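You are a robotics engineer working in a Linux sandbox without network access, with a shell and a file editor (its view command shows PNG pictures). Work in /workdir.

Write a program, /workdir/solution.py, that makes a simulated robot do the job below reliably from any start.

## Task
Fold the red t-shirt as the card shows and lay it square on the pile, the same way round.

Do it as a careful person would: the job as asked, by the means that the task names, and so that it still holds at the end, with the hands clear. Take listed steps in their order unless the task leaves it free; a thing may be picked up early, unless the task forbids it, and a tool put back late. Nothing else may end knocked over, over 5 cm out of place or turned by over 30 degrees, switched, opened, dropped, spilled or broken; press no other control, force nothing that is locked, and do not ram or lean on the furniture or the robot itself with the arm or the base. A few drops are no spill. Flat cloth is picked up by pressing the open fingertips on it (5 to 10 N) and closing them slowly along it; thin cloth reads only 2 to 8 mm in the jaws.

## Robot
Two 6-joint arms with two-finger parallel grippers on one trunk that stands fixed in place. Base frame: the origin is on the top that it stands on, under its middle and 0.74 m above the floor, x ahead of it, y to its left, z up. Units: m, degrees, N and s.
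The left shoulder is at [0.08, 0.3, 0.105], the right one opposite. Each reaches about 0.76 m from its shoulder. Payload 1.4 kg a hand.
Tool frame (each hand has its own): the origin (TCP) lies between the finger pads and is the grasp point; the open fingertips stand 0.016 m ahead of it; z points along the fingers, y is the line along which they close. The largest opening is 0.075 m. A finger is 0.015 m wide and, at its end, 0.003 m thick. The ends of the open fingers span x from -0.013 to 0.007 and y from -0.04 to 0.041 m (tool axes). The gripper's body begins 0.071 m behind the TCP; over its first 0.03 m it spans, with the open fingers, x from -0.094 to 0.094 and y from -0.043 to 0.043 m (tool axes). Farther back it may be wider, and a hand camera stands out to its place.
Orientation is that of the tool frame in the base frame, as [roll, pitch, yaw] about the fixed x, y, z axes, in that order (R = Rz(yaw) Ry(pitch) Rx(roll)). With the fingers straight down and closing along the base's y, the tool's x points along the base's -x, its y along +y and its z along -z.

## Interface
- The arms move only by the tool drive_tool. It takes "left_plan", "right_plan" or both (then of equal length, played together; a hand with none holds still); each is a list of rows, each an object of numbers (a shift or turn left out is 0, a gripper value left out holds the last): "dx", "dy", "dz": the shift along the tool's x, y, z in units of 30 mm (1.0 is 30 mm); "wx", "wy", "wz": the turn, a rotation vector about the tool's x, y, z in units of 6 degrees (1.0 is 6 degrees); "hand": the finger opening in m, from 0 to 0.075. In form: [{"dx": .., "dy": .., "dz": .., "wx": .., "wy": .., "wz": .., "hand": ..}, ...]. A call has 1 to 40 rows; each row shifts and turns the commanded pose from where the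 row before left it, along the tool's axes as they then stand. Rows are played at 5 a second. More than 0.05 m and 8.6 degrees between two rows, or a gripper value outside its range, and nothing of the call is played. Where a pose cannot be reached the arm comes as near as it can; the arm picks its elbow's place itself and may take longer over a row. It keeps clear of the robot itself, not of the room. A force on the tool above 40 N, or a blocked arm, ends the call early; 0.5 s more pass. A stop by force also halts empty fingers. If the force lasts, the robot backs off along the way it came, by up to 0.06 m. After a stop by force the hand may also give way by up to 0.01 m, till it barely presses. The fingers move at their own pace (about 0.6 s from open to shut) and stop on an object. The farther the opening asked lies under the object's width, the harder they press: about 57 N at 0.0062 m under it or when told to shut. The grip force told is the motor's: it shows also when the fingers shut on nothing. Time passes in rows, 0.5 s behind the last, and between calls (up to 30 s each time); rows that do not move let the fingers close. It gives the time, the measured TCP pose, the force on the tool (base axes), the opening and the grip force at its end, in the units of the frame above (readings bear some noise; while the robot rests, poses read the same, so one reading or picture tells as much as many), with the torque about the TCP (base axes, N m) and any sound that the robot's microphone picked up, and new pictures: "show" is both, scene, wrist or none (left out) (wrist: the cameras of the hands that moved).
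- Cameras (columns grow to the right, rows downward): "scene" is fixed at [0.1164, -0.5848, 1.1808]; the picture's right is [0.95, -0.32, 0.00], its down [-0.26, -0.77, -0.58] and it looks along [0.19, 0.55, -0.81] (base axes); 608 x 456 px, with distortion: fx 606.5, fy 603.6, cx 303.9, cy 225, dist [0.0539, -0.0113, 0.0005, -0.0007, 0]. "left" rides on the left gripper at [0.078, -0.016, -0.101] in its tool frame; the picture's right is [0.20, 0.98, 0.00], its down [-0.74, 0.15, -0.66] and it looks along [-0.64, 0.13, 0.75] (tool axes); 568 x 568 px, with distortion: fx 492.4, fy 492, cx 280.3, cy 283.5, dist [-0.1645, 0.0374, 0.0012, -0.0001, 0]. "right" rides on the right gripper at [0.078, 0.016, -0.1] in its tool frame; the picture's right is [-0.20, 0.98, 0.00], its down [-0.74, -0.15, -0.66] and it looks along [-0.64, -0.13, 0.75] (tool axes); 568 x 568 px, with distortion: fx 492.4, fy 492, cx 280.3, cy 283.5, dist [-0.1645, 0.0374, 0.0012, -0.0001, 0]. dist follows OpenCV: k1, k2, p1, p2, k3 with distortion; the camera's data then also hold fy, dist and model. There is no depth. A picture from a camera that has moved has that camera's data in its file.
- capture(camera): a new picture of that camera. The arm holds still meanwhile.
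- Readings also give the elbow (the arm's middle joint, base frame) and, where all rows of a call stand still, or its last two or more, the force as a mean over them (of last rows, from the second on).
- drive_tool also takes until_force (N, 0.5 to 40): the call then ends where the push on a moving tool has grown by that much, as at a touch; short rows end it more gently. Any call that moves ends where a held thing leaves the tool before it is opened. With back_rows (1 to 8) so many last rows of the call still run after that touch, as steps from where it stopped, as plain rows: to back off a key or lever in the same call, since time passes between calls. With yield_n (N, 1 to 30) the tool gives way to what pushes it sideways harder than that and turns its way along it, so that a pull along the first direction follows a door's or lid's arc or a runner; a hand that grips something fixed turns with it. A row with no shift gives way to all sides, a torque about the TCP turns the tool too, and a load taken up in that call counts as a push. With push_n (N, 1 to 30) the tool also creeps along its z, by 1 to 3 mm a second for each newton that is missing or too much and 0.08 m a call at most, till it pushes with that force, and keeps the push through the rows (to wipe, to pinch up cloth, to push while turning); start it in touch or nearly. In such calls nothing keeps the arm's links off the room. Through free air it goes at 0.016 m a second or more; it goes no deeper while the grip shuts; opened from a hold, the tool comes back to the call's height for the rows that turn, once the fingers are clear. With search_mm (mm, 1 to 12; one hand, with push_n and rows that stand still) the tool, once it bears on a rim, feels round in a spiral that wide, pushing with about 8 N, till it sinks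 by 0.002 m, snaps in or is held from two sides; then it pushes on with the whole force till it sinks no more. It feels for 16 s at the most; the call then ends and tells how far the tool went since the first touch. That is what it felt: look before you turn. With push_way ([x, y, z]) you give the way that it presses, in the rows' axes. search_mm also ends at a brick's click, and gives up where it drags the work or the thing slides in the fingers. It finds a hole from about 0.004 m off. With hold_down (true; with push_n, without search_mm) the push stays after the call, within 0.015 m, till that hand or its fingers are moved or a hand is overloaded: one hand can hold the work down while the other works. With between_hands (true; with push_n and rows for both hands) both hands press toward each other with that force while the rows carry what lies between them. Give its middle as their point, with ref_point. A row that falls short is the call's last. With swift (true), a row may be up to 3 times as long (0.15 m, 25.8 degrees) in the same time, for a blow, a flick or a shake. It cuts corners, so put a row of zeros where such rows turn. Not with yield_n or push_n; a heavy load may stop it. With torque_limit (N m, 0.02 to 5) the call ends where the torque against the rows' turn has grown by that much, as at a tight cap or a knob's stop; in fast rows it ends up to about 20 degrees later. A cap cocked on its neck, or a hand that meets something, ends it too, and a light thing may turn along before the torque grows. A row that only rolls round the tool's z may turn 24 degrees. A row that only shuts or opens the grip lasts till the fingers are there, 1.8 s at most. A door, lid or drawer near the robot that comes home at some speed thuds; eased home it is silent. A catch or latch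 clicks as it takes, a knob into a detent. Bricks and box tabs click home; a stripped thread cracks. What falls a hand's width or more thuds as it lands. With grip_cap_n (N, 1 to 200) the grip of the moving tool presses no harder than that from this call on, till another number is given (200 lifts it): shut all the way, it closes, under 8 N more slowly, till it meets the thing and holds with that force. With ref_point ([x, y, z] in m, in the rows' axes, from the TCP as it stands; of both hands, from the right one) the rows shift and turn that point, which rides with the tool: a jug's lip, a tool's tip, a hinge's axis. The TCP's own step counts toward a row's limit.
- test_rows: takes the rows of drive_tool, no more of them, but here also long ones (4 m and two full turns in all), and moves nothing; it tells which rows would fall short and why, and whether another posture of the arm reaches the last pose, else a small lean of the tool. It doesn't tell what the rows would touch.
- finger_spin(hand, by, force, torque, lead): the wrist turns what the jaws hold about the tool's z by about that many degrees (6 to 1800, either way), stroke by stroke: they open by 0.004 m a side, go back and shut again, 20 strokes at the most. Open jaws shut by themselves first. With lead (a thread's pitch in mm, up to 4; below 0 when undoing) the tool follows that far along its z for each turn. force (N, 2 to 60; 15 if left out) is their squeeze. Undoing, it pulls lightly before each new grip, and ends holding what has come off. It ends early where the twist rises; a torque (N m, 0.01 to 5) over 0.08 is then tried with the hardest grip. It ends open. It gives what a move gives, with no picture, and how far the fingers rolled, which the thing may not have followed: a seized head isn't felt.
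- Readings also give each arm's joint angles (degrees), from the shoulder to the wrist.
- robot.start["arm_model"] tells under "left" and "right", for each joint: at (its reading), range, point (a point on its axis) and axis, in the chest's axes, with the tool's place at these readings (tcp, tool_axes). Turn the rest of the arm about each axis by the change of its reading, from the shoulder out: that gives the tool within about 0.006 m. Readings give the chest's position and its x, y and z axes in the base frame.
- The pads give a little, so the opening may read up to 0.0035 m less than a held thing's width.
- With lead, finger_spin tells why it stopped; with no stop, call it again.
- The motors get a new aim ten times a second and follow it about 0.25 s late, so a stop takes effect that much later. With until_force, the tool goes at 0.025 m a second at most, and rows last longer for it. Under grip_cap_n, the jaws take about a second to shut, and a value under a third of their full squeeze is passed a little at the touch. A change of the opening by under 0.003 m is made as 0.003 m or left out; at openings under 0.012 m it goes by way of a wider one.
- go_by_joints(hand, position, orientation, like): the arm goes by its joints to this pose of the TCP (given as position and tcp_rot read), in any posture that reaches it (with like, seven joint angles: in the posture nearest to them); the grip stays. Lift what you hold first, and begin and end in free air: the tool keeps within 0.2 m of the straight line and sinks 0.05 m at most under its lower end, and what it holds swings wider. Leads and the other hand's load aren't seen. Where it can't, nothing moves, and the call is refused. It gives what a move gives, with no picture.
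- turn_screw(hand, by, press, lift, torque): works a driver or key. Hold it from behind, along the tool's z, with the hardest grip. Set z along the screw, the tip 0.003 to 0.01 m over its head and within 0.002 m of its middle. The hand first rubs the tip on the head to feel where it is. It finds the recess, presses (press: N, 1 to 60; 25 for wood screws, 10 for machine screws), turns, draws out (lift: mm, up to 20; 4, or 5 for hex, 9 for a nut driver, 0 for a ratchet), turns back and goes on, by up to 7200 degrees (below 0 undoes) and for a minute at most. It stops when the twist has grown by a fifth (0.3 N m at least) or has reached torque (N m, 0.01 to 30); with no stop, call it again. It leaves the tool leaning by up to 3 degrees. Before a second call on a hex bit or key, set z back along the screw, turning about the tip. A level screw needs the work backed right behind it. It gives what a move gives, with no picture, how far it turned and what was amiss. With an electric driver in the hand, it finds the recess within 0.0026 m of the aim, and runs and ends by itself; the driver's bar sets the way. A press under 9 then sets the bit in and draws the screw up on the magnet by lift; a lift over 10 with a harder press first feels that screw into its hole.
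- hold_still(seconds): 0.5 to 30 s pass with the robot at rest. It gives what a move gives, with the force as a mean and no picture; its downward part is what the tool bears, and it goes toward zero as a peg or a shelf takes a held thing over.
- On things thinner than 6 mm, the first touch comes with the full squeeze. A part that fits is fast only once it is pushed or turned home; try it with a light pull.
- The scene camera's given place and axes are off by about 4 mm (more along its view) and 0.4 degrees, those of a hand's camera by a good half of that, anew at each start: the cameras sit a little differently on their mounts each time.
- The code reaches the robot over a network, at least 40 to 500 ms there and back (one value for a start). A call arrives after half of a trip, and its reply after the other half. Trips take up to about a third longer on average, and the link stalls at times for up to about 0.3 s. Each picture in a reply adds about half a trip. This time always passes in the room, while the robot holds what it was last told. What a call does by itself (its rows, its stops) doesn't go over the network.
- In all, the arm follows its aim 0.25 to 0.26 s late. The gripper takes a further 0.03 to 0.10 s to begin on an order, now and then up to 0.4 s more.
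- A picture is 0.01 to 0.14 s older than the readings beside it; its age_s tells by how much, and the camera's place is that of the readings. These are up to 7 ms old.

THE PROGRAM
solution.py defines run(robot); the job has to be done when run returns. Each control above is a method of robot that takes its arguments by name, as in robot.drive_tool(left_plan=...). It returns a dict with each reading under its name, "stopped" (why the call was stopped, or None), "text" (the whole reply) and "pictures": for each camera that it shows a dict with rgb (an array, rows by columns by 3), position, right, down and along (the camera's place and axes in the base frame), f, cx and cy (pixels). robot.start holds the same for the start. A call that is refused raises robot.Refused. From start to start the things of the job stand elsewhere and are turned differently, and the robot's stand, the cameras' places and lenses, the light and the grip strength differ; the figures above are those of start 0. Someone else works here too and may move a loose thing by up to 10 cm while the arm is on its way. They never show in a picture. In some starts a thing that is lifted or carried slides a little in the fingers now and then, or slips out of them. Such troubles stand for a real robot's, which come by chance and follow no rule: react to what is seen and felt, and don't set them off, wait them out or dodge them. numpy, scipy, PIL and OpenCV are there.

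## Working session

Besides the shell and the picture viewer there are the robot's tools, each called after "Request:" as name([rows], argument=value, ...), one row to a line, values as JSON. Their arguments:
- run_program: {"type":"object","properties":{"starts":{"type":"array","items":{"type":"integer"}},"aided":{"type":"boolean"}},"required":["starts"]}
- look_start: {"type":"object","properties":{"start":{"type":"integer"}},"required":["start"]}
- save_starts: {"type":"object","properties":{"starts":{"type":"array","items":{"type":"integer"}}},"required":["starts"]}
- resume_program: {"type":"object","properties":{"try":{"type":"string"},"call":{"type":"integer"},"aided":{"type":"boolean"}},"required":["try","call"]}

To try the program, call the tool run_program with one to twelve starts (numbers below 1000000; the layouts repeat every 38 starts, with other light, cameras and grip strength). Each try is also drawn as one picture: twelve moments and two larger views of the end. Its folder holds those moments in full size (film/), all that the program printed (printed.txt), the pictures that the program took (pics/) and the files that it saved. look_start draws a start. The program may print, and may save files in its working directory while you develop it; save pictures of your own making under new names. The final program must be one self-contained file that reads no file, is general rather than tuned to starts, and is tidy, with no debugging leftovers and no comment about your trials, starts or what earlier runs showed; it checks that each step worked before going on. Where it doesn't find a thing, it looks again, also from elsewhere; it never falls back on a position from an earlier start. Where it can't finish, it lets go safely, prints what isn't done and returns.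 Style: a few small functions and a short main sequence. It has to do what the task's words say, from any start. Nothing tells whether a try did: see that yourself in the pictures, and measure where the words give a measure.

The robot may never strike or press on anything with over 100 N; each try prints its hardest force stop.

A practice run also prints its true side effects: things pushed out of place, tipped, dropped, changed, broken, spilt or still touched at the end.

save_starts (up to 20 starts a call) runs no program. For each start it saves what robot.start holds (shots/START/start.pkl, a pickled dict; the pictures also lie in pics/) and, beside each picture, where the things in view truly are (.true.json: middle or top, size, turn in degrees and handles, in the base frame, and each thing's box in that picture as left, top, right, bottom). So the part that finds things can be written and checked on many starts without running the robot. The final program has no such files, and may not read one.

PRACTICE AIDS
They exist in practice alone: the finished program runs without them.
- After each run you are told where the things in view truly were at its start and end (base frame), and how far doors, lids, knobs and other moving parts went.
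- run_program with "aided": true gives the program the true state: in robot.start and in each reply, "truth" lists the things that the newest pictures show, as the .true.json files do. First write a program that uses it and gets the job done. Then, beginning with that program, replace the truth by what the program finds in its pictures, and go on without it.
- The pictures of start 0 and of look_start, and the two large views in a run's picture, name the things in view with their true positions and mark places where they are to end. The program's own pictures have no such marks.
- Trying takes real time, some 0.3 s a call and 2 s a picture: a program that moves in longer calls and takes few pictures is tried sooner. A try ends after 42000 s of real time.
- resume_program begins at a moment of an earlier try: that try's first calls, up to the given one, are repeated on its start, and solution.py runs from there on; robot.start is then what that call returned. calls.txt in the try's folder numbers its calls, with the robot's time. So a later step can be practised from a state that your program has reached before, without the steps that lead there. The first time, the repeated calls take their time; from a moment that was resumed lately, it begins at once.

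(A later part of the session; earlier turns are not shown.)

```bash
cd /workdir/dev; cat plan.py; cat job.py
```

```text
from lib import *
LENGTH,BODY,STRIP=0.45,0.16,0.09
RES=0.005;X0,Y0=0.85,0.85;SHAPE=(200,340)
def V(*a): return np.array(a+(0,)*(3-len(a)),float)
def toward(deg): return heading(np.radians(deg))
def wrap(a): return (a+180)%360-180
def norm(v): return np.linalg.norm(v,axis=-1)
def bearing(v): return np.degrees(np.arctan2(v[...,1],v[...,0]))
def other(h): return HANDS[h=='left']
def at(M,p):
    return M[np.clip(((X0-p[...,0])/RES+.5).astype(int),0,M.shape[0]-1),np.clip(((Y0-p[...,1])/RES+.5).astype(int),0,M.shape[1]-1)]
def put(pose,P):
    """points of a frame (x, y, angle) in the base frame"""
    P=np.asarray(P,float);P=np.concatenate([P,np.zeros(P.shape[:-1]+(3-P.shape[-1],))],-1)
    g=np.asarray(pose,float).reshape(np.shape(pose)[:-1]+(1,)*(P.ndim-1)+(3,));c,s=np.cos(np.radians(g[...,2])),np.sin(np.radians(g[...,2]))
    return np.stack([g[...,0]+c*P[...,0]-s*P[...,1],g[...,1]+s*P[...,0]+c*P[...,1],P[...,2]+0*c],-1)
def off_line(p,a,b):
    d=b-a;return norm(p-a-d*np.clip(dot(p-a,d)/(dot(d,d)+1e-9),0,1)[...,None])
def excess(x,scale): return (np.maximum(x,0)/scale)**3
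def strain1(h,p):
    b=BASE[h][:2];r=norm(p[...,:2]-b);z=np.minimum(p[...,2],0.2)
    return excess(r-0.45-0.5*z,0.075)+excess(0.2+z/4-r,0.03)+excess(0.16-off_line(np.zeros(2),b,p[...,:2]),0.03)
def strain(P):
    l,r=P[...,0,:2],P[...,1,:2];a,b=BASE['left'][:2],BASE['right'][:2]
    apart=np.minimum(off_line(l,b,r),off_line(r,a,l))
    side=lambda p,q,s:np.sign((q-p)[...,0]*(s-p)[...,1]-(q-p)[...,1]*(s-p)[...,0])
    crossed=(side(a,l,b)!=side(a,l,r))&(side(b,r,a)!=side(b,r,l))
    return (strain1('left',P[...,0,:])+strain1('right',P[...,1,:])+excess(np.minimum(0.22,norm(l-r))-apart,0.035)+50*crossed).max(-1)
def either(P): return np.minimum(strain(P),strain(P[...,::-1,:]))
PLACES=np.stack(np.meshgrid(np.arange(.1,.56,.015),np.arange(-.39,.40,.015),np.arange(-180,180,7.5)),-1).reshape(-1,3)
def crowding(room,P,margin=0.03): return (np.clip(margin-at(room['clear'],P),0,0.12)/0.025)**2
LEANS=np.array([(a,b) for a in range(-40,100,8) for b in(-36,-24,-12,0,12,24,36)],float)
def postures(room,h,P,yaw,wish,slack,scoop):
    off=np.arange(-slack,slack+1,15.);spin=np.r_[off,off+180][:,None];a=np.unwrap(bearing(P-BASE[h]),period=360)
    rel=np.unwrap(yaw,period=360)-a;rel=wrap(rel[1]+spin)+rel-rel[1];held=np.clip(rel,-105,105)
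    tilt=toward(a-90)[:,None]*LEANS[:,:1]+toward(a)[:,None]*LEANS[:,1:]
    R=turn(tilt,1)@tool(a+held)[:,:,None]
    R[:,1]=turn(np.cross(-UP,scoop),1)@tool(yaw[1]+spin,np.linspace(-44,44,len(LEANS)))
    q,m=ik(h,P[:,None],R);B=balls(h,q).astype(np.float32);body=B[...,4:21,:]
    over=(body[...,2]-RADII[4:21]-at(room['height'],body)).min(-1);care=np.where(P[:,2]<0.1,4,0.5)+8*(np.arange(len(P))==1)
    c=(1-dot(R[...,2],wish[:,None]))*care[:,None]+excess(12-m,5)+excess(0.03-selfgap(B),0.012)+np.minimum(excess(0.02-over,0.01),20)
    c+=((rel-held)**2*care/4000+(np.r_[off,off][:,None]/30)**2/len(P))[...,None]
    return R,B,c,q[...,5]
def smoothest(R,B,c,roll):
    z=R[...,2];total,back=c[:,0],[]
    for k in range(1,c.shape[1]):
        t=total[:,None]+20*(1-z[:,k]@np.swapaxes(z[:,k-1],1,2))**1.5+100*(np.abs(roll[:,k,:,None]-roll[:,k-1,None])>120);back.append(t.argmin(-1));total=t.min(-1)+c[:,k]
    s,l=np.unravel_index(total.argmin(),total.shape);L=[l]
    for b in back[::-1]: L.insert(0,b[s,L[0]])
    k=(s,np.arange(len(L)),L);return R[k],B[k],k
def plan(room,hands,P,yaw,lean=0.45,slack=15,scoop=np.zeros(3)):
    """P: K x hands x 3, yaw: K x hands (direction of tool x)"""
    way=unit((P[-1]-P[-2])*[1,1,0]);P=np.r_[[P[0]+0.08*UP],P,[P[-1]+0.012*way+0.02*UP,P[-1]+0.012*way+0.1*UP]];yaw=np.r_[yaw[:1],yaw,yaw[-1:],yaw[-1:]]
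    wish=-UP+0*P;wish[-4:-1]-=lean*way;wish[:2]+=unit(scoop)*np.tan(np.radians(norm(scoop)))
    if len(hands)==2:
        d=(P[:,::-1]-P)*[1,1,0];wish=wish+unit(d)*np.clip((0.24-norm(d))*3.5,0,0.45)[...,None]
    O=[postures(room,h,P[:,i],yaw[:,i],unit(wish[:,i]),slack,scoop) for i,h in enumerate(hands)];S=[smoothest(*o) for o in O];clash=lambda a,b:excess(0.03-gap(a,b),0.012)
    if len(hands)==2:
        for i in(0,1,0):
            if clash(S[0][1],S[1][1]).sum()>0.1: R,B,c,roll=O[i];S[i]=smoothest(R,B,c+clash(B,S[1-i][1][:,None]),roll)
    c=sum(o[2][s[2]] for o,s in zip(O,S))+(clash(S[0][1],S[1][1]) if len(hands)==2 else 0)
    return c,P,np.stack([s[0] for s in S],1)
def arc(a,b,rise=0.42,n=6):
    t=np.linspace(0,np.pi,n+1).reshape((-1,)+(1,)*a.ndim)
    return a+(b-a)*(0.5*t/np.pi+0.25*(1-np.cos(t)))+UP*rise*norm(b-a)[...,None]*np.sin(t)
# shirt frame: x from the hem to the collar (collar's top at 0), y to the left
def side_fold(s):
    a=np.array([V(-LENGTH+.015,s*(BODY-.012)),V(-.125,s*.225)]);return arc(a,a*[1,-1,1]+V(0,2*s*STRIP))
def hem_fold():
    a=np.array([V(-LENGTH+.012,.072),V(-LENGTH+.012,-.072)]);return arc(a,a*[0,1,1]+V(-.03,0,.018))
def lay_path(length,pleat=0,drag=0.05):
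    """(distance behind the end point, height) of a hand that lays a hanging cloth"""
    top=length-pleat+drag;low=0.1+pleat/2
    mid=[(low,length-(top-low)*0.9),(low-0.02,0.06)] if pleat else [(top-0.55*length,0.45*length)]
    return np.array([(top,length+0.06),(top,length-0.015),(top/2+mid[0][0]/2,length/2+mid[0][1]/2-0.005)]+mid+[(0.04,0.03),(0,0.007)])
def first_fold(s):
    p=lay_path(STRIP+0.24)-[(0,0.03)]*(np.arange(6)==0)[:,None];return np.array([[V(x,s*(STRIP-d),z) for x in(-LENGTH+.015,-.036)] for d,z in p])
def half_outline(s):
    return np.array([(x,s*y) for x,y in[(-LENGTH,STRIP),(-.33,STRIP),(-.2,STRIP),(-.1,STRIP),(-.02,STRIP),(0,0),(-.04,-.14),(-.11,-.24),(-.19,-.19),(-.3,-BODY),(-LENGTH,-BODY),(-LENGTH,-.03)]])
def round_pole(x0,x1,w):
    """cost of a cloth rectangle that would lie on the pole"""
    a=np.radians(PLACES[:,2]);x=-PLACES[:,0]*np.cos(a)-PLACES[:,1]*np.sin(a);y=PLACES[:,0]*np.sin(a)-PLACES[:,1]*np.cos(a)
    return excess(0.08-np.hypot(x-np.clip(x,x0,x1),y-np.clip(y,-w,w)),0.015)
def strip_costs(room,s,order):
    lay=put(PLACES,first_fold(s)[[0,-2,-1]][:,::order]);fold=put(PLACES,side_fold(-s)[[0,-1]])
    return [crowding(room,put(PLACES,half_outline(s)),0.02).sum(-1)*2+round_pole(-LENGTH,0,STRIP)+6*crowding(room,fold[:,0],0.04).sum(-1),strain(lay),either(fold),0.4*either(put(PLACES,hem_fold()[::3]))]
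def either_plan(room,P,yaw,lean=0.45,slack=15):
    k=1 if strain(P)<strain(P[:,::-1]) else -1
    return plan(room,HANDS,P[:,::k],np.full(P.shape[:2],yaw),lean,slack)
def strip_places(room):
    out={}
    for s in(1,-1):
        order=-s;c=sum(strip_costs(room,s,order));k=np.argsort(c)[:16]
        c=c[k]+[0.3*either_plan(room,put(g,hem_fold()),g[2]+90,0.3,15)[0].sum() for g in PLACES[k]];out[s,order]=(c.min(),PLACES[k[c.argmin()]])
    return out
def hang_path(x_end,length,w,pleat=0):
    return np.array([[V(x_end+d,y,z) for y in(w/2,-w/2)] for d,z in lay_path(length,pleat)])
def flat_place(room):
    best=[]
    for pleat in(.08,.13):
        hem=pleat-LENGTH;path=hang_path(hem+.012,LENGTH-.012,.28,pleat)
        soft=[(0,.056),(0,-.056),(-.044,.145),(-.044,-.145),(hem,BODY),(hem,-BODY)]
        c=strain(put(PLACES,path[[0,-2,-1]]))+crowding(room,put(PLACES,soft),0.02).sum(-1)*0.5+round_pole(hem,0,BODY)+pleat*20
        c+=crowding(room,put(PLACES,[(-.15,.22),(-.15,-.22)]),0).sum(-1)*0.1
        nxt=[]
        for (s,o),(cost,_) in room['strips'].items():
            P=put(PLACES,[(hem+.012,-s*STRIP),(-.04,-s*STRIP)][::o]);nxt.append(cost+2*strain(P[:,None])+crowding(room,P,0.06).sum(-1))
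        c+=np.min(nxt,0);k=c.argmin();best.append((c[k],PLACES[k],pleat,put(PLACES[k],path)))
    return min(best,key=lambda b:b[0])
def open_place(room,w,length):
    best=[]
    for order in(1,):
        path=hang_path(-length,length,w)[:,::order];hem=put(PLACES,[(0,BODY),(0,-BODY)])
        c=strain(put(PLACES,path[[0,-2,-1]]))+crowding(room,hem,0.07).sum(-1)+2*either(hem[:,None])+round_pole(-length,0,w/2)+crowding(room,put(PLACES,path[-1]),0.03).sum(-1)
        c+=crowding(room,put(PLACES,[(-length*a,y) for a in(.2,.5,.8) for y in(-.15,-.05,.05,.15)]),0).sum(-1)
        k=c.argmin();best.append((c[k],PLACES[k],put(PLACES[k],path)))
    return min(best,key=lambda b:b[0])
HALF=np.array([(-.015,0),(0,.056),(-.044,.145),(-.11,.248),(-.192,.2),(-.185,BODY),(-LENGTH,BODY)]);TEE=np.r_[HALF,HALF[:0:-1]*[1,-1]]
from see import *
import troom
def survey(A):
    q=A.quiet;A.quiet=True;V=[]
    A.go({**PARK,'lo':0.075,'ro':0.075},tag='park',show='scene')
    for h in HANDS:
        for v in VIEWS[:2]: A.go({h:mirror(h,v)},tag='view',show='wrist');V.append(A.view(h))
        A.go({h:PARK[h]},tag='park')
    A.quiet=q;A.save();return silhouette(V)
def truth(A):
    for l in A.log[::-1]:
        t=thing(l[1]) if l[1].get('truth') and l[1]['pictures'] else None
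        if t: print('   truth',*[np.round(np.array(x)*1000).astype(int).tolist() for x in t['own_corners']+[t['neck']]],t['lies_open'],t['top_z']); return np.array(t['own_corners']+[t['neck']])
def step(hands,P,R,**k): return {**{h:(P[i],R[i]) for i,h in enumerate(hands)},**k}
def jaws(hands,o): return {h[0]+'o':o for h in hands}
def pinch(A,hands,P,R,o=0.03,force=6):
    A.go({**{h:A.solve(h,P[0,i],R[0,i])[0] for i,h in enumerate(hands)},**jaws(hands,o)},tag='hover',show='wrist')
    A.go(step(hands,P[1]+0.03*UP,R[1],v=0.2),step(hands,P[1]+0.002*UP,R[1],n=2),step(hands,P[1],R[1],n=1,press=force),tag='down',show='wrist')
    A.go(jaws(hands,0),step(hands,P[1]+0.025*UP,R[1],n=2),tag='close',show='wrist')
    return all(A.last[h+'_opening']>0.001 for h in hands)
def follow(A,hands,P,R,v=0.15,tag='move',show='scene'): A.go(*[step(hands,p,r,v=v,w=60) for p,r in zip(P,R)],tag=tag,show=show)
def let_go(A,hands,P,R,o=0.03):
    A.go(jaws(hands,o),step(hands,P[-2],R[-2],v=.1),step(hands,P[-1],R[-1]),tag='let go',show='wrist')
def span(A): return norm(A.tip('left')-A.tip('right'))
def hang_plan(room,P0,yaw0,path,slack):
    """pinch at P0, lift, and lay along path; yaw0 is the fingers' heading at the pinch"""
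    P=np.r_[[P0],[0.65*P0*[1,1,0]+0.35*path[0]*[1,1,0]+0.5*path[0,0,2]*UP],path];a=np.unwrap(bearing(P[:,0]-P[:,1]),period=360)
    c,P,R=plan(room,HANDS,P,yaw0+(a-a[0])[:,None],0.45,slack);print('   plan %.1f'%c);return P,R
def narrowed(P,w):
    m=P.mean(-2,keepdims=True);return m+unit(P-m)*w/2
def lay(A,P,R,o=0.03):
    pinch(A,HANDS,P,R,o);follow(A,HANDS,P[2:4],R[2:4],0.2,'lift');print('   lag %.3f'%(norm(P[3,0]-P[3,1])-span(A)))
    follow(A,HANDS,P[4:-2],R[4:-2],0.15,'lay');let_go(A,HANDS,P,R,o)
def open_by_tips(A,room,P0,out):
    c,g,path=open_place(room,0.44,0.28);path[0,:,2]=0.4
    R0=grip_pair(dict(zip(HANDS,P0)),dict(zip(HANDS,bearing(out))));pinch(A,HANDS,np.array([P0+0.1*UP,P0]),np.array([[R0[h] for h in HANDS]]*2),0.045)
    up=narrowed(0.5*(P0+path[0]),0.24);follow(A,HANDS,[up],[[tool(az(h,p)) for h,p in zip(HANDS,up)]],0.25,'lift','none')
    for w in np.arange(0.37,0.52,0.035):
        P=narrowed(path[0],w);follow(A,HANDS,[P],[[tool(az(h,p)) for h,p in zip(HANDS,P)]],0.25,'taut','none')
        if w-span(A)>0.016: break
    P=narrowed(path,span(A)-0.005);P=np.r_[P,[P[-1]+0.02*UP,P[-1]+0.1*UP]];R=np.array([[tool(az(h,p)) for h,p in zip(HANDS,ps)] for ps in P])
    follow(A,HANDS,P[1:-2],R[1:-2],0.15,'lay');let_go(A,HANDS,P,R,0.045)
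def lay_by_hem(A,room,corners,inside,edge):
    """corners: the two hem corners; inside: a point of the cloth"""
    P0=corners if strain(corners[None])<strain(corners[None,::-1]) else corners[::-1]
    u=unit(P0[1]-P0[0]);n=np.cross(UP,u);n*=np.sign(dot(n,inside-P0[0]))
    P0=P0+(0.008 if edge else 0.014)*n+(0.014 if edge else 0.02)*np.array([u,-u])
    c,g,pleat,path=flat_place(room);print('   flat %.0f'%c,g.round(2),pleat)
    lay(A,*hang_plan(room,P0,np.full(2,bearing(u if edge else n)),narrowed(path,0.285 if edge else 0.255),15),0.035 if edge else 0.03);return g,pleat
def turn_over(A,room,hem,collar,sides):
    best=[]
    for (s,o),(cost,place) in room['strips'].items():
        if -s not in sides: continue
        P0=np.array([put(hem,V(.013,-s*STRIP)),put(collar,V(-.036,-s*STRIP))])[::o]
        best.append((cost+2*strain(P0[None])+crowding(room,P0,0.04).sum(),s,o,P0,place))
    c,s,o,P0,place=min(best,key=lambda b:b[0]);print('   first %.0f'%c,s,o,place.round(2))
    lay(A,*hang_plan(room,P0,np.array([hem[2],collar[2]])[::o],put(place,first_fold(s))[:,::o],15));return place,s
def fold_first(A,room,seen,g,pleat):
    collar,c1=find(seen,COLLAR,g);hem,c2=find(seen,HEM,np.r_[put(g,V(pleat-LENGTH))[:2],g[2]]);print('   collar',collar.round(3),'%.1f'%(c1*1e3),'hem',hem.round(3),'%.1f'%(c2*1e3),'print',seen['holes'].sum())
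    return turn_over(A,room,hem,collar,(1,-1))
def extreme(seen,g,direction,zone=lambda p:p[:,0]<1):
    p=(put((0,0,-g[2]),rim(seen['mask'])-g[:2]));p=p[zone(p)];return p[dot(p,V(*direction)).argmax()]
def shifted(g,x,y=0): return np.r_[put(g,V(x,y))[:2],g[2]]
def half_frame(seen,g,s):
    g,c=find(seen,[(-.04,s*STRIP),(-LENGTH,s*STRIP),(-LENGTH,-s*.13)][::s],g)
    hem=extreme(seen,g,(-1,-s));cuff=extreme(seen,g,(.3,-s));print('   half',g.round(3),'%.1f'%(c*1e3),hem.round(3),cuff.round(3),extreme(seen,g,(1,0)).round(3));return g,hem,cuff
def fold_again(A,room,seen,g,s):
    g,hem,cuff=half_frame(seen,g,s);collar,c=find(seen,COLLAR[:-1] if s>0 else COLLAR[1:],g);print('   collar',collar.round(3),'%.1f'%(c*1e3))
    return turn_over(A,room,shifted(g,-LENGTH,hem[1]+s*BODY),collar,(-s,))
def fold(A,room,P,yaw,slack,o,v=0.12,lean=0.45):
    c,P,R=either_plan(room,P,yaw,lean,slack);print('   plan %.1f'%c)
    pinch(A,HANDS,P,R,o);follow(A,HANDS,P[2:4],R[2:4],v,'raise');follow(A,HANDS,P[4:-2],R[4:-2],v,'fold');let_go(A,HANDS,P,R,o)
def fold_second(A,room,seen,g,s,edge):
    g,hem,cuff=half_frame(seen,g,s)
    a=np.array([hem+V(.014,s*.008),cuff+V(-.015,s*.012)] if edge else [hem+V(.02,s*.012),cuff+V(-.018,s*.02)])
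    fold(A,room,put(g,arc(a,a*[1,-1,1]+V(0,-2*s*STRIP,.008))),g[2]+(0 if edge else 90),15,0.035 if edge else 0.03);return g
def fold_hem(A,room,seen,g,edge):
    g,c=find(seen,[(-.04,STRIP),(-LENGTH,STRIP),(-LENGTH,-STRIP),(-.04,-STRIP)],g)
    l,r,top=extreme(seen,g,(-1,1)),extreme(seen,g,(-1,-1)),extreme(seen,g,(1,0));print('   strip',g.round(3),'%.1f'%(c*1e3),l.round(3),r.round(3),top.round(3))
    a=np.array([l+V(.008,-.016),r+V(.008,.016)] if edge else [l+V(.014,-.016),r+V(.014,.016)])
    fold(A,room,put(g,arc(a,a*[0,1,0]+V(top[0]-.035,0,.018))),g[2]+(90 if edge else 0),30,0.035 if edge else 0.03,0.15,0.3);return shifted(g,top[0]-.11)
def swing(h,a,b,n=3):
    t=np.linspace(0,1,n+1)[1:-1];r=lambda p:norm((p-BASE[h])[:2])
    return BASE[h]*[1,1,0]+np.maximum(r(a)+(r(b)-r(a))*t,0.27)[:,None]*toward(az(h,a)+(az(h,b)-az(h,a))*t)+UP*max(a[2],b[2])
def transfer(A,room,seen,g,pile,tip=10,o=0.06,inset=0.018):
    g,c=find(seen,box(.22,.18),g);print('   packet',g.round(3),'%.1f'%(c*1e3),*[extreme(seen,g,d).round(3)[:2] for d in((1,0),(-1,0),(0,1),(0,-1))])
    h='left' if pile[1]>0 else 'right';best=[]
    for s in(1,-1):
        edge=extreme(seen,g,(0,s),lambda p:np.abs(p[:,0])<0.015)[1]
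        up=put(g,[V(0,edge-s*inset,0.002),V(0,s*.05,.1),V(0,0,.24)]);down=put(pile,[V(0,-s*(STRIP-.02-d),z+.055) for d,z in lay_path(0.16,0,0.01)])
        P=np.r_[up,swing(h,up[-1],down[0]),down][:,None];t=wrap(pile[2]-g[2])
        for t in(t,t-360*np.sign(t)):
            best.append(plan(room,[h],P,g[2]+t*np.array([0,0,0,1/3,2/3,1,1,1,1,1])[:,None],0.9,0,tip*toward(g[2]-90*s)))
    c,P,R=min(best,key=lambda b:b[0]);print('   plans',*['%.1f'%b[0] for b in best])
    pinch(A,[h],P,R,o,8);follow(A,[h],P[2:4],R[2:4],.12,'lift');follow(A,[h],P[4:7],R[4:7],.15,'carry');follow(A,[h],P[7:-2],R[7:-2],.1,'lay');let_go(A,[h],P,R,0.04)
    for t in(-20,20):
        p=V(*pile[:2],.3)-0.1*toward(az(h,pile)+3*t);p=BASE[h]*[1,1,0]+max(norm((p-BASE[h])[:2]),.24)*toward(az(h,p))+.3*UP
        A.go({h:A.solve(h,p,tool(az(h,p)+np.sign(t)*90,-20))[0],**jaws([h],.075)},tag='view',show='both')
    truth(A);A.save()
```

```bash
cd /workdir/dev; cat see.py; cat E3.py; cat troom.py; cat tp.py; cat fk3.py
```

```text
from plan import *
from scipy import ndimage
FINE=0.002
GRID=np.stack(np.meshgrid(X0-FINE*np.arange(475),Y0-FINE*np.arange(850),[0.],indexing='ij'),-1)[:,:,0].astype(np.float32)
def pixel(v,P):
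    d=(P-v['position'])@np.array([v['right'],v['down'],v['along']]).T;x,y=d[...,0]/np.maximum(d[...,2],1e-3),d[...,1]/np.maximum(d[...,2],1e-3)
    k1,k2,p1,p2,_=v['dist'];r=np.minimum(x*x+y*y,1.2);g=1+k1*r+k2*r*r
    return np.stack([v['cx']+v['f']*(x*g+2*p1*x*y+p2*(r+2*x*x)),v['cy']+v['fy']*(y*g+p1*(r+2*y*y)+2*p2*x*y)],-1).astype(np.float32)
def from_above(v,image,z=0.004): return cv2.remap(image,pixel(v,GRID+z*UP),None,cv2.INTER_LINEAR)
def colours(v):
    rgb=cv2.GaussianBlur(v['rgb'],(0,0),0.8).astype(np.float32)+4
    return np.log(rgb[...,0]/rgb[...,1]),v['free']
def depth_in(mask,res=FINE):
    d=lambda m:np.maximum(cv2.distanceTransform(m.astype(np.uint8),cv2.DIST_L2,5)-.5,0)
    return (d(mask)-d(~mask))*res
def silhouette(views,z=0.004):
    yes=no=0
    for v in views:
        red,ok=colours(v);m=from_above(v,np.dstack([ok&(red>0.45),ok&(red<=0.45)]).astype(np.float32),z);yes=yes+m[...,0];no=no+m[...,1]
    red=largest(cv2.morphologyEx(((yes>0.5)&(no<0.5)).astype(np.uint8),cv2.MORPH_OPEN,np.ones((2,2))));mask=ndimage.binary_fill_holes(red)
    return dict(mask=mask,holes=mask&(yes<0.5)&(no>0.5),depth=depth_in(mask),views=views)
def sample(M,P): return ndimage.map_coordinates(M,[(X0-P[...,0])/FINE,(Y0-P[...,1])/FINE],order=1,mode='nearest')
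def along(corners,step=0.012):
    """points and outward normals along a polyline that runs anticlockwise"""
    C=put((0,0,0),corners);s=np.r_[0,np.cumsum(norm(np.diff(C,axis=0)))];t=np.arange(step/2,s[-1],step)
    f=lambda t:np.stack([np.interp(t,s,c) for c in C.T],-1)
    return f(t),np.cross(unit(f(t+step/2)-f(t-step/2)),UP)
def rim(mask):
    c=max(cv2.findContours(mask.astype(np.uint8),cv2.RETR_EXTERNAL,cv2.CHAIN_APPROX_NONE)[0],key=len)[:,0]
    return ndimage.gaussian_filter1d(np.c_[X0-FINE*c[:,1],Y0-FINE*c[:,0]],1.5,axis=0,mode='wrap')
def misfit(seen,poses,P,N,cap=0.012):
    e=sample(seen['depth'],put(poses,np.array([P-0.006*N,P+0.006*N])))-np.array([[0.006],[-0.006]])
    return np.minimum(np.abs(e),cap).mean((-1,-2))
def find(seen,outline,near=None):
    P,N=along(outline);C,M=along(rim(seen['mask']),0.01);k=np.linspace(0,len(P)-1,9).astype(int)[1:-1]
    a=(bearing(M)[:,None]-bearing(N[k])).ravel();G=np.c_[np.repeat(C[:,:2],len(k),0),a]
    G[:,:2]-=(turn(UP,a)@np.tile(P[k],(len(C),1))[...,None])[:,:2,0]
    if near is not None: G=np.r_[[near],G[(norm(G[:,:2]-near[:2])<0.1)&(np.abs(wrap(G[:,2]-near[2]))<30)]]
    mid=P.mean(0);P=P-mid;G[:,:2]=put(G,mid)[:,:2];G=G[np.argsort(misfit(seen,G,P,N,0.02))[:12]]
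    moves=np.stack(np.meshgrid(*[[0,-1,1]]*3),-1).reshape(-1,3)*[1,1,400]
    for step in np.repeat([.006,.003,.0015,.0007],4):
        T=G[:,None]+step*moves;c=misfit(seen,T,P,N);G=T[np.arange(len(G)),c.argmin(1)]
    g=G[c.min(1).argmin()];return np.r_[put(g,-mid)[:2],wrap(g[2])],c.min()
HEM=[(.11,BODY),(0,BODY),(0,-BODY),(.11,-BODY)]
COLLAR=[(-.04,-.135),(-.012,-.07),(0,-.056),(-.013,-.035),(-.016,0),(-.013,.035),(0,.056),(-.012,.07),(-.04,.135)]
def box(a,b): return [(a/2,-b/2),(a/2,b/2),(-a/2,b/2),(-a/2,-b/2),(a/2,-b/2)]
import sys; sys.path.insert(0,'/workdir/dev')
from job import *
def run(robot):
    A=Arms(robot); n=start_no(); T=troom.LY[n%38]; room=troom.true_room(n); room['strips']=strip_places(room)
    k=[18,16,11,34,26,3,7,13,21,17,8,15].index(n);e1,e2,e3=k%2,k//2%2,k//4%2
    t=T['red t-shirt'];c=np.array(t['centre']); C=np.array(t['own_corners']+[t['neck']])
    A.go({**PARK},tag='park'); calibrate(A,c); A.quiet=False
    C=truth(A);S=turn(UP,bearing(C[2]-C[3])-bearing(V(0.046,0.178)))
    P0=np.array([C[2]+S@[-0.008,0.006,0],C[3]+S@[0.012,-0.014,0]])*[1,1,0];out=np.array([S@[.7,.7,0],S@[.1,-1,0]]);k=1 if P0[0,1]>P0[1,1] else -1
    open_by_tips(A,room,P0[::k],out[::k]);seen=survey(A);C=truth(A)
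    mid=(C[2]+C[3])/2;up=np.cross(C[1]-C[0],mid-C[0])[2]>0
    print('   face up',up,e1,e2,e3)
    g,pleat=lay_by_hem(A,room,C[:2]*[1,1,0],mid,e1);seen=survey(A);truth(A)
    g,s=fold_first(A,room,seen,g,pleat);seen=survey(A);truth(A)
    if up: g,s=fold_again(A,room,seen,g,s);seen=survey(A);truth(A)
    g=fold_second(A,room,seen,g,s,e2);seen=survey(A);truth(A)
    g=fold_hem(A,room,seen,g,e3);seen=survey(A);truth(A)
    b=T['folded blue t-shirt'];transfer(A,room,seen,g,np.r_[b['centre'][:2],b['yaw']+90])
from plan import *
LY=pickle.load(open('/workdir/tmp/layouts.pkl','rb'));ED=pickle.load(open('/workdir/tmp/edges.pkl','rb'))
def px(p): return np.stack([(Y0-p[...,1])/RES,(X0-p[...,0])/RES],-1)
def true_room(n):
    n%=38;t=LY[n];M=np.zeros(SHAPE,np.uint8);X,Y=np.meshgrid(X0-RES*np.arange(SHAPE[0]),Y0-RES*np.arange(SHAPE[1]),indexing='ij');H=np.zeros(SHAPE,np.float32)
    M[((X-Y)/2**.5>ED[n][1]) if n in ED else (X<-0.05)|(X>0.66)]=1
    def f(pose,a,b,v,z):
        r=[px(put(pose,[(s*a/2,u*b/2) for s,u in((1,1),(1,-1),(-1,-1),(-1,1))])).round().astype(np.int32)];cv2.fillPoly(M,r,v);cv2.fillPoly(H,r,z)
    for k,v,z in(('folded blue t-shirt',2,.045),('folded yellow t-shirt',2,.045),('folding card',3,.1),('wash basket',3,.09)):
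        if k in t: o=t[k];f(o['centre'][:2]+[o['yaw']],*o['size'][:2],v,z)
    M[np.hypot(X,Y)<0.05]=3
    for s in(1,-1): f((.06,.3*s,0),.07,.2,4,.01);M[np.hypot(X-.06,Y-.3*s)<0.05]=3
    d=lambda m:cv2.distanceTransform(m.astype(np.uint8),cv2.DIST_L2,5)*RES
    return dict(clear=d(M==0)-d(M>0),height=H,cls=M)
def draw(room,polys,scale=1.45):
    im=np.array([[220,220,220],[120,90,40],[60,120,220],[30,30,30],[110,110,110]],np.uint8)[room['cls']]
    for P,col in polys: cv2.polylines(im,[px(P).round().astype(np.int32)],True,col)
    return cv2.resize(im[20:200,50:260],None,fx=scale,fy=scale)
if __name__=='__main__':
    from util import mont
    ims=[];lab=[]
    for n in [28,6,31,10,25,0,5,16,29,4,33,9,12,18,11]:
        room=true_room(n);polys=[];t=time.time();print(n,end=' ');room['strips']=strip_places(room)
        print(*['%d:%.0f'%(g[2],c) for c,g in room['strips'].values()],end=' ')
        (s,o),(c,g)=min(room['strips'].items(),key=lambda x:x[1][0]);polys.append((put(g,half_outline(s)),(255,0,0)))
        for order,col in((1,(0,160,0)),(-1,(200,0,200))):
            c,g,pl,path=flat_place(room,order);T=TEE.copy();T[T[:,0]<-.4,0]+=pl;polys.append((put(g,T),col));print('| flat %.0f %d %.2f'%(c,g[2],pl),end=' ')
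        c,g,path=open_place(room,.44,.28);polys.append((put(g,[(0,.16),(0,-.16),(-.28,-.22),(-.28,.22)]),(0,0,255)));print('| open %.0f %d'%(c,g[2]))
        ims.append(draw(room,polys));lab.append(n)
    print(time.time()-t);mont(ims,5,'/workdir/tmp/t.png',lab)
from troom import *
from util import mont
ims=[];lab=[]
for n in [28,6,31,10,0,5,16,33,18,11,26,34]:
    room=true_room(n);polys=[];t=time.time();print(n,end=' ');room['strips']=strip_places(room)
    print(*['%s:%.0f'%(g.round(2),c) for c,g in room['strips'].values()],end=' ')
    (s,o),(c,g)=min(room['strips'].items(),key=lambda x:x[1][0]);polys.append((put(g,half_outline(s)),(255,0,0)))
    print(either_plan(room,put(g,hem_fold()),g[2]+90,0.3,15)[0].round(0).astype(int),end=' ')
    c,g,pl,path=flat_place(room);T=TEE.copy();T[T[:,0]<-.4,0]+=pl;polys.append((put(g,T),(0,160,0)));print('| flat %.0f %d %.2f'%(c,g[2],pl),end=' ')
    c,g,path=open_place(room,.44,.28);polys.append((put(g,[(0,.16),(0,-.16),(-.28,-.22),(-.28,.22)]),(0,0,255)));print('| open %.0f %d'%(c,g[2]))
    ims.append(draw(room,polys,1.35));lab.append(n)
print(time.time()-t);mont(ims,4,'/workdir/tmp/t.png',lab)
# dry run with ideal silhouettes
import sys; sys.path.insert(0,'/workdir/dev')
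from fake import *
import job,troom
from see import *
S={}
def synth(poly):
    m=np.zeros(GRID.shape[:2],np.uint8);cv2.fillPoly(m,[(np.stack([Y0-poly[:,1],X0-poly[:,0]],-1)/FINE).round().astype(np.int32)],1);m=m>0
    return dict(mask=m,holes=m&False,depth=depth_in(m),views=[])
def hook(name,f):
    g=getattr(job,name)
    def w(*a,**k): r=g(*a,**k);f(r,a);return r
    setattr(job,name,w)
def s1(r,a):
    g=open_place(a[1],.44,.28)[1];C=put(g,[(0,.16),(0,-.16),(-.28,-.22),(-.28,.22),(-.2,0)]);S['poly']=C[:4];S['C']=C[[1,0,3,2,4]] if S['flip'] else C
def s2(r,a): T=TEE.copy();T[T[:,0]<-.4,0]+=r[1];S['poly']=put(r[0],T)
def s3(r,a): T=TEE.copy();T[:,1]=r[1]*np.minimum(r[1]*T[:,1],STRIP);S['poly']=put(r[0],T)
def s4(r,a): T=TEE.copy();T[:,1]=np.clip(T[:,1],-STRIP,STRIP);S['poly']=put(r,T)
def s5(r,a): S['poly']=put(r,box(.22,.18))
for n,f in zip(('open_by_tips','lay_by_hem','turn_over','fold_second','fold_hem'),(s1,s2,s3,s4,s5)): hook(n,f)
sv=job.survey;job.silhouette=lambda V:synth(S['poly'])
tr=job.truth;job.truth=lambda A:S['C'] if 'C' in S else tr(A)
note=Arms.note
def quiet(s,*a,**k): s.quiet=True;note(s,*a,**k)
Arms.note=quiet;Arms.save=lambda s:0
for a in sys.argv[1:]:
    n=int(a.rstrip('f'));S.clear();S['flip']=a[-1]=='f';d=f'/tmp/fake/000_start{n}';os.makedirs(d,exist_ok=True);os.chdir(d)
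    sp=importlib.util.spec_from_file_location('sol','/workdir/solution.py');m=importlib.util.module_from_spec(sp);sp.loader.exec_module(m)
    F=Fake(n);print('START',a);m.run(F);print('time',F.t)
```

View /workdir/start0/pics/000_scene.png

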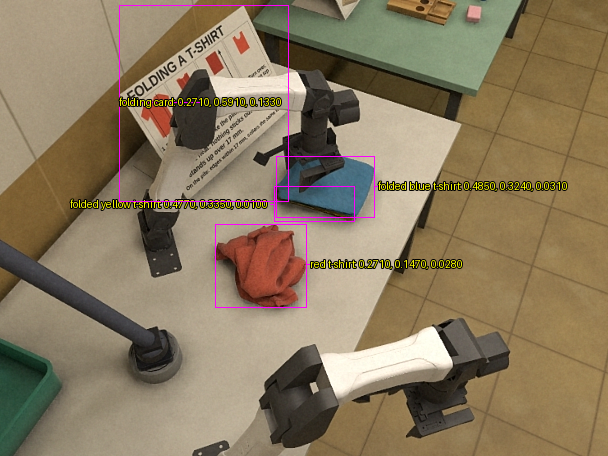

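```bash
cd /workdir; ls runs | tail -30; ls runs/012_start13; ls tmp | head -50; cat dev/util.py dev/lv.py dev/sq.py dev/sv.py dev/fake.py
```

```text
008_start28
008_start34
008_start4
008_start7
009_start11
009_start18
009_start3
009_start34
009_start41
009_start49
010_start34
011_start18
012_start11
012_start13
012_start16
012_start18
012_start26
012_start7
013_start0
013_start1
013_start10
013_start14
013_start2
013_start3
013_start4
013_start5
013_start6
013_start7
013_start8
013_start9
calls.txt
film
film.png
log.pkl
pics
printed.txt
solution.py
006_start18.pkl
006_start3.pkl
008_0.pkl
008_12.pkl
008_15.pkl
008_26.pkl
008_28.pkl
008_34.pkl
008_4.pkl
008_7.pkl
cams008.pkl
card.png
edges.pkl
layouts.pkl
load.txt
log.pkl
m0.png
m1.png
m2.png
m3.png
m4.png
rows.pkl
t.png
tab.py
util.py
import numpy as np, cv2, pickle, json
from PIL import Image
def project(cam,P):
    P=np.asarray(P,float)-np.asarray(cam['position'])
    x=P@np.asarray(cam['right']);y=P@np.asarray(cam['down']);z=P@np.asarray(cam['along'])
    zz=np.maximum(z,1e-3);x=x/zz;y=y/zz
    k1,k2,p1,p2,k3=cam['dist'];r2=x*x+y*y
    g=1+k1*r2+k2*r2*r2+k3*r2**3
    u=cam['cx']+cam['f']*(x*g+2*p1*x*y+p2*(r2+2*x*x));v=cam['cy']+cam['fy']*(y*g+p1*(r2+2*y*y)+2*p2*x*y)
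    bad=(z<1e-3)|(r2>1.2)
    return np.stack([np.where(bad,-1e4,u),np.where(bad,-1e4,v)],-1)
def top(cam,xr=(-0.3,0.9),yr=(-0.8,0.9),res=0.003,z=0,grid=0.1):
    xs=np.arange(xr[1],xr[0],-res);ys=np.arange(yr[1],yr[0],-res)
    X,Y=np.meshgrid(xs,ys,indexing='ij')
    uv=project(cam,np.stack([X,Y,np.full_like(X,z)],-1)).astype(np.float32)
    im=cv2.remap(cam['rgb'],uv[...,0],uv[...,1],cv2.INTER_LINEAR)
    if grid:
      for x in np.arange(-1,1,grid):
        for y in np.arange(-1,1,grid):
            cv2.circle(im,(int(round((yr[1]-y)/res)),int(round((xr[1]-x)/res))),3 if abs(x)+abs(y)<1e-6 else 1,(0,255,255),-1)
    return im
def loadpic(p):
    c=json.load(open(p.replace('.png','.json')));c['rgb']=np.array(Image.open(p).convert('RGB'));return c
def mont(ims,n,path,labels=None):
    h=max(i.shape[0] for i in ims);w=max(i.shape[1] for i in ims)
    M=np.zeros((h*((len(ims)+n-1)//n),w*n,3),np.uint8)
    for k,i in enumerate(ims):
        if i.ndim==2:i=np.dstack([i]*3)
        i=np.ascontiguousarray(i).copy()
        if labels is not None: cv2.putText(i,str(labels[k]),(4,16),0,0.55,(255,255,0),2)
        M[h*(k//n):h*(k//n)+i.shape[0],w*(k%n):w*(k%n)+i.shape[1]]=i
    Image.fromarray(M).save(path)
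# lv.py run size cols idx:cam ...
from util import *
import sys
L=pickle.load(open(f'/workdir/runs/{sys.argv[1]}/log.pkl','rb'));sz=int(sys.argv[2]);ims=[];lab=[]
if len(sys.argv)<5: print([(i,l[0],''.join(k[0] for k in l[1]['pictures'])) for i,l in enumerate(L)]);sys.exit()
for a in sys.argv[4:]:
    i,c=int(a[:-1]),{'l':'left','r':'right','s':'scene'}[a[-1]]
    im=L[i][1]['pictures'][c]['rgb'];ims.append(cv2.resize(im,(sz,sz*im.shape[0]//im.shape[1]),interpolation=cv2.INTER_AREA));lab.append(a+' '+L[i][0])
mont(ims,int(sys.argv[3]),'/workdir/tmp/t.png',lab)
# sq.py cols run... : surveys with silhouettes
from sv import *
cols=int(sys.argv[1]);ims=[];lab=[]
for run in sys.argv[2:]:
    for k,G in enumerate(groups(run)):
        if len(G)<4: continue
        s=silhouette(G);ims.append(show(s,crop=(0.62,0.02,0.46,-0.30),scale=1.0));lab.append('%s %d'%(run[-7:],k))
mont(ims,cols,'/workdir/tmp/t.png',lab)
from see import *
from util import mont
import sys
def groups(run):
    L=pickle.load(open(f'/workdir/runs/{run}/log.pkl','rb'));G=[[]]
    F={h:unhidden([l[1]['pictures'][h] for l in L if l[0]=='cal' and h in l[1]['pictures']]) for h in HANDS} if any(l[0]=='cal' for l in L) else L[0][2]['free']
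    for l in L:
        if l[0]=='view': G[-1]+=[{**c,'free':F[k]} for k,c in l[1]['pictures'].items() if k!='scene']
        elif l[0]!='park' and G[-1]: G.append([])
    return [g for g in G if len(g)>1]
def photo(views,z=0.004):
    t=w=0
    for v in views:
        d=np.minimum(cv2.distanceTransform(np.pad(colours(v)[1].astype(np.uint8),1),cv2.DIST_L2,3)[1:-1,1:-1],150)/150
        k=from_above(v,d,z)[...,None]**4;t=t+from_above(v,v['rgb'],z)*k;w=w+k
    return (t/(w+1e-9)).astype(np.uint8)
def show(seen,polys=(),dots=(),z=0.004,crop=(0.66,0.02,0.5,-0.34),scale=1.25):
    im=cv2.resize(photo(seen['views'],z),None,fx=scale,fy=scale);f=lambda P:(np.stack([Y0-P[...,1],X0-P[...,0]],-1)/FINE*scale+(scale-1)/2).round().astype(np.int32)
    if seen.get('mask') is not None and seen['mask'].any(): cv2.polylines(im,[f(rim(seen['mask']))],True,(255,255,0))
    for P in polys: cv2.polylines(im,[f(np.asarray(P))],False,(0,255,255))
    for p in dots: cv2.circle(im,tuple(map(int,f(np.asarray(p)))),3,(0,0,255),-1)
    (c0,r0),(c1,r1)=f(np.array([[crop[0],crop[2]],[crop[1],crop[3]]]));return im[r0:r1,c0:c1]
if __name__=='__main__':
    ims=[];lab=[]
    for run in('009_start18','009_start34','010_start34','011_start18','009_start3','009_start49'):
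        t=time.time();s=silhouette(groups(run)[-1]);t1=time.time();a,c=find(s,HEM);b,d=find(s,COLLAR);print(run,t1-t,time.time()-t1,s['holes'].sum())
        ims.append(show(s,[put(a,HEM),put(b,COLLAR)]));lab.append('%s %.1f %.1f'%(run,c*1e3,d*1e3))
    mont(ims,3,'/workdir/tmp/t.png',lab)
# kinematic stand-in: python3 fake.py start
import sys,os,importlib.util; sys.path.insert(0,'/workdir/dev')
from lib import *
import lib
lib.fit=lambda V:{h:np.zeros(15) for h in HANDS}
class Refused(Exception): pass
class Fake:
    Refused=Refused
    def __init__(s,n):
        s.start=pickle.load(open(f'/workdir/shots/{n%38}/start.pkl','rb')); s.t=0
        s.p={h:(np.array(s.start[h+'_position']),Rot.from_euler('xyz',s.start[h+'_tcp_rot'],degrees=True).as_matrix()) for h in HANDS}; s.o={h:0.075 for h in HANDS}
        s.T=list(pickle.load(open('/workdir/tmp/layouts.pkl','rb'))[n%38].values()); s.start['truth']=s.T
    def reply(s,txt='',pics=()):
        r=dict(time_s=s.t,stopped=None,text=txt,pictures={k:s.start['pictures'][k] for k in pics},truth=s.T)
        for h in HANDS:
            p,R=s.p[h];q,m=ik(h,p+R@TIP,R);g=SIDE[h];j=q*[-g,1,1,1,g,-g]+[0,0,0,0,90,0]
            r.update({h+'_joint angles':np.insert(j,2,0).tolist(),h+'_position':p.tolist(),h+'_contact_force':[0,0,0],h+'_opening':s.o[h]})
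        return r
    def drive_tool(s,left_plan=None,right_plan=None,swift=False,show='none',**k):
        P={h:p for h,p in zip(HANDS,(left_plan,right_plan)) if p}; txt=set()
        for i in range(len(list(P.values())[0])):
            for h in P:
                w=P[h][i];p,R=s.p[h];d=np.array([w.get(a,0) for a in('dx','dy','dz')])*.03;a=np.array([w.get(a,0) for a in('wx','wy','wz')])*6.
                if np.linalg.norm(d)>0.05*(1+2*swift) or np.linalg.norm(a)>8.6*(1+2*swift): raise Refused(f'row {i} {h} {d} {a}')
                s.p[h]=(p+R@d,R@turn(a,1));s.o[h]=w.get('hand',s.o[h])
            B=[]
            for h in HANDS:
                q,m=ik(h,s.p[h][0]+s.p[h][1]@TIP,s.p[h][1]);B.append(balls(h,q))
                if m<-0.5: txt.add(h+' LIMIT')
                if selfgap(B[-1])<0: txt.add(h+' SELF')
            if gap(*B)<0: txt.add('ARMS')
            s.t+=0.2
        s.t+=0.7
        return s.reply('\n'.join(txt),{'none':[],'scene':['scene'],'wrist':list(P),'both':list(P)+['scene']}[show])
if __name__=='__main__':
  for n in map(int,sys.argv[1:]):
    d=f'/tmp/fake/000_start{n}';os.makedirs(d,exist_ok=True);os.chdir(d)
    sp=importlib.util.spec_from_file_location('sol','/workdir/solution.py');m=importlib.util.module_from_spec(sp);sp.loader.exec_module(m)
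    F=Fake(n);m.run(F);print('start',n,'time',F.t)
```

```bash
cd /workdir/dev; python3 sq.py 6 012_start13 012_start26 012_start18
```

```text
(no output)
```

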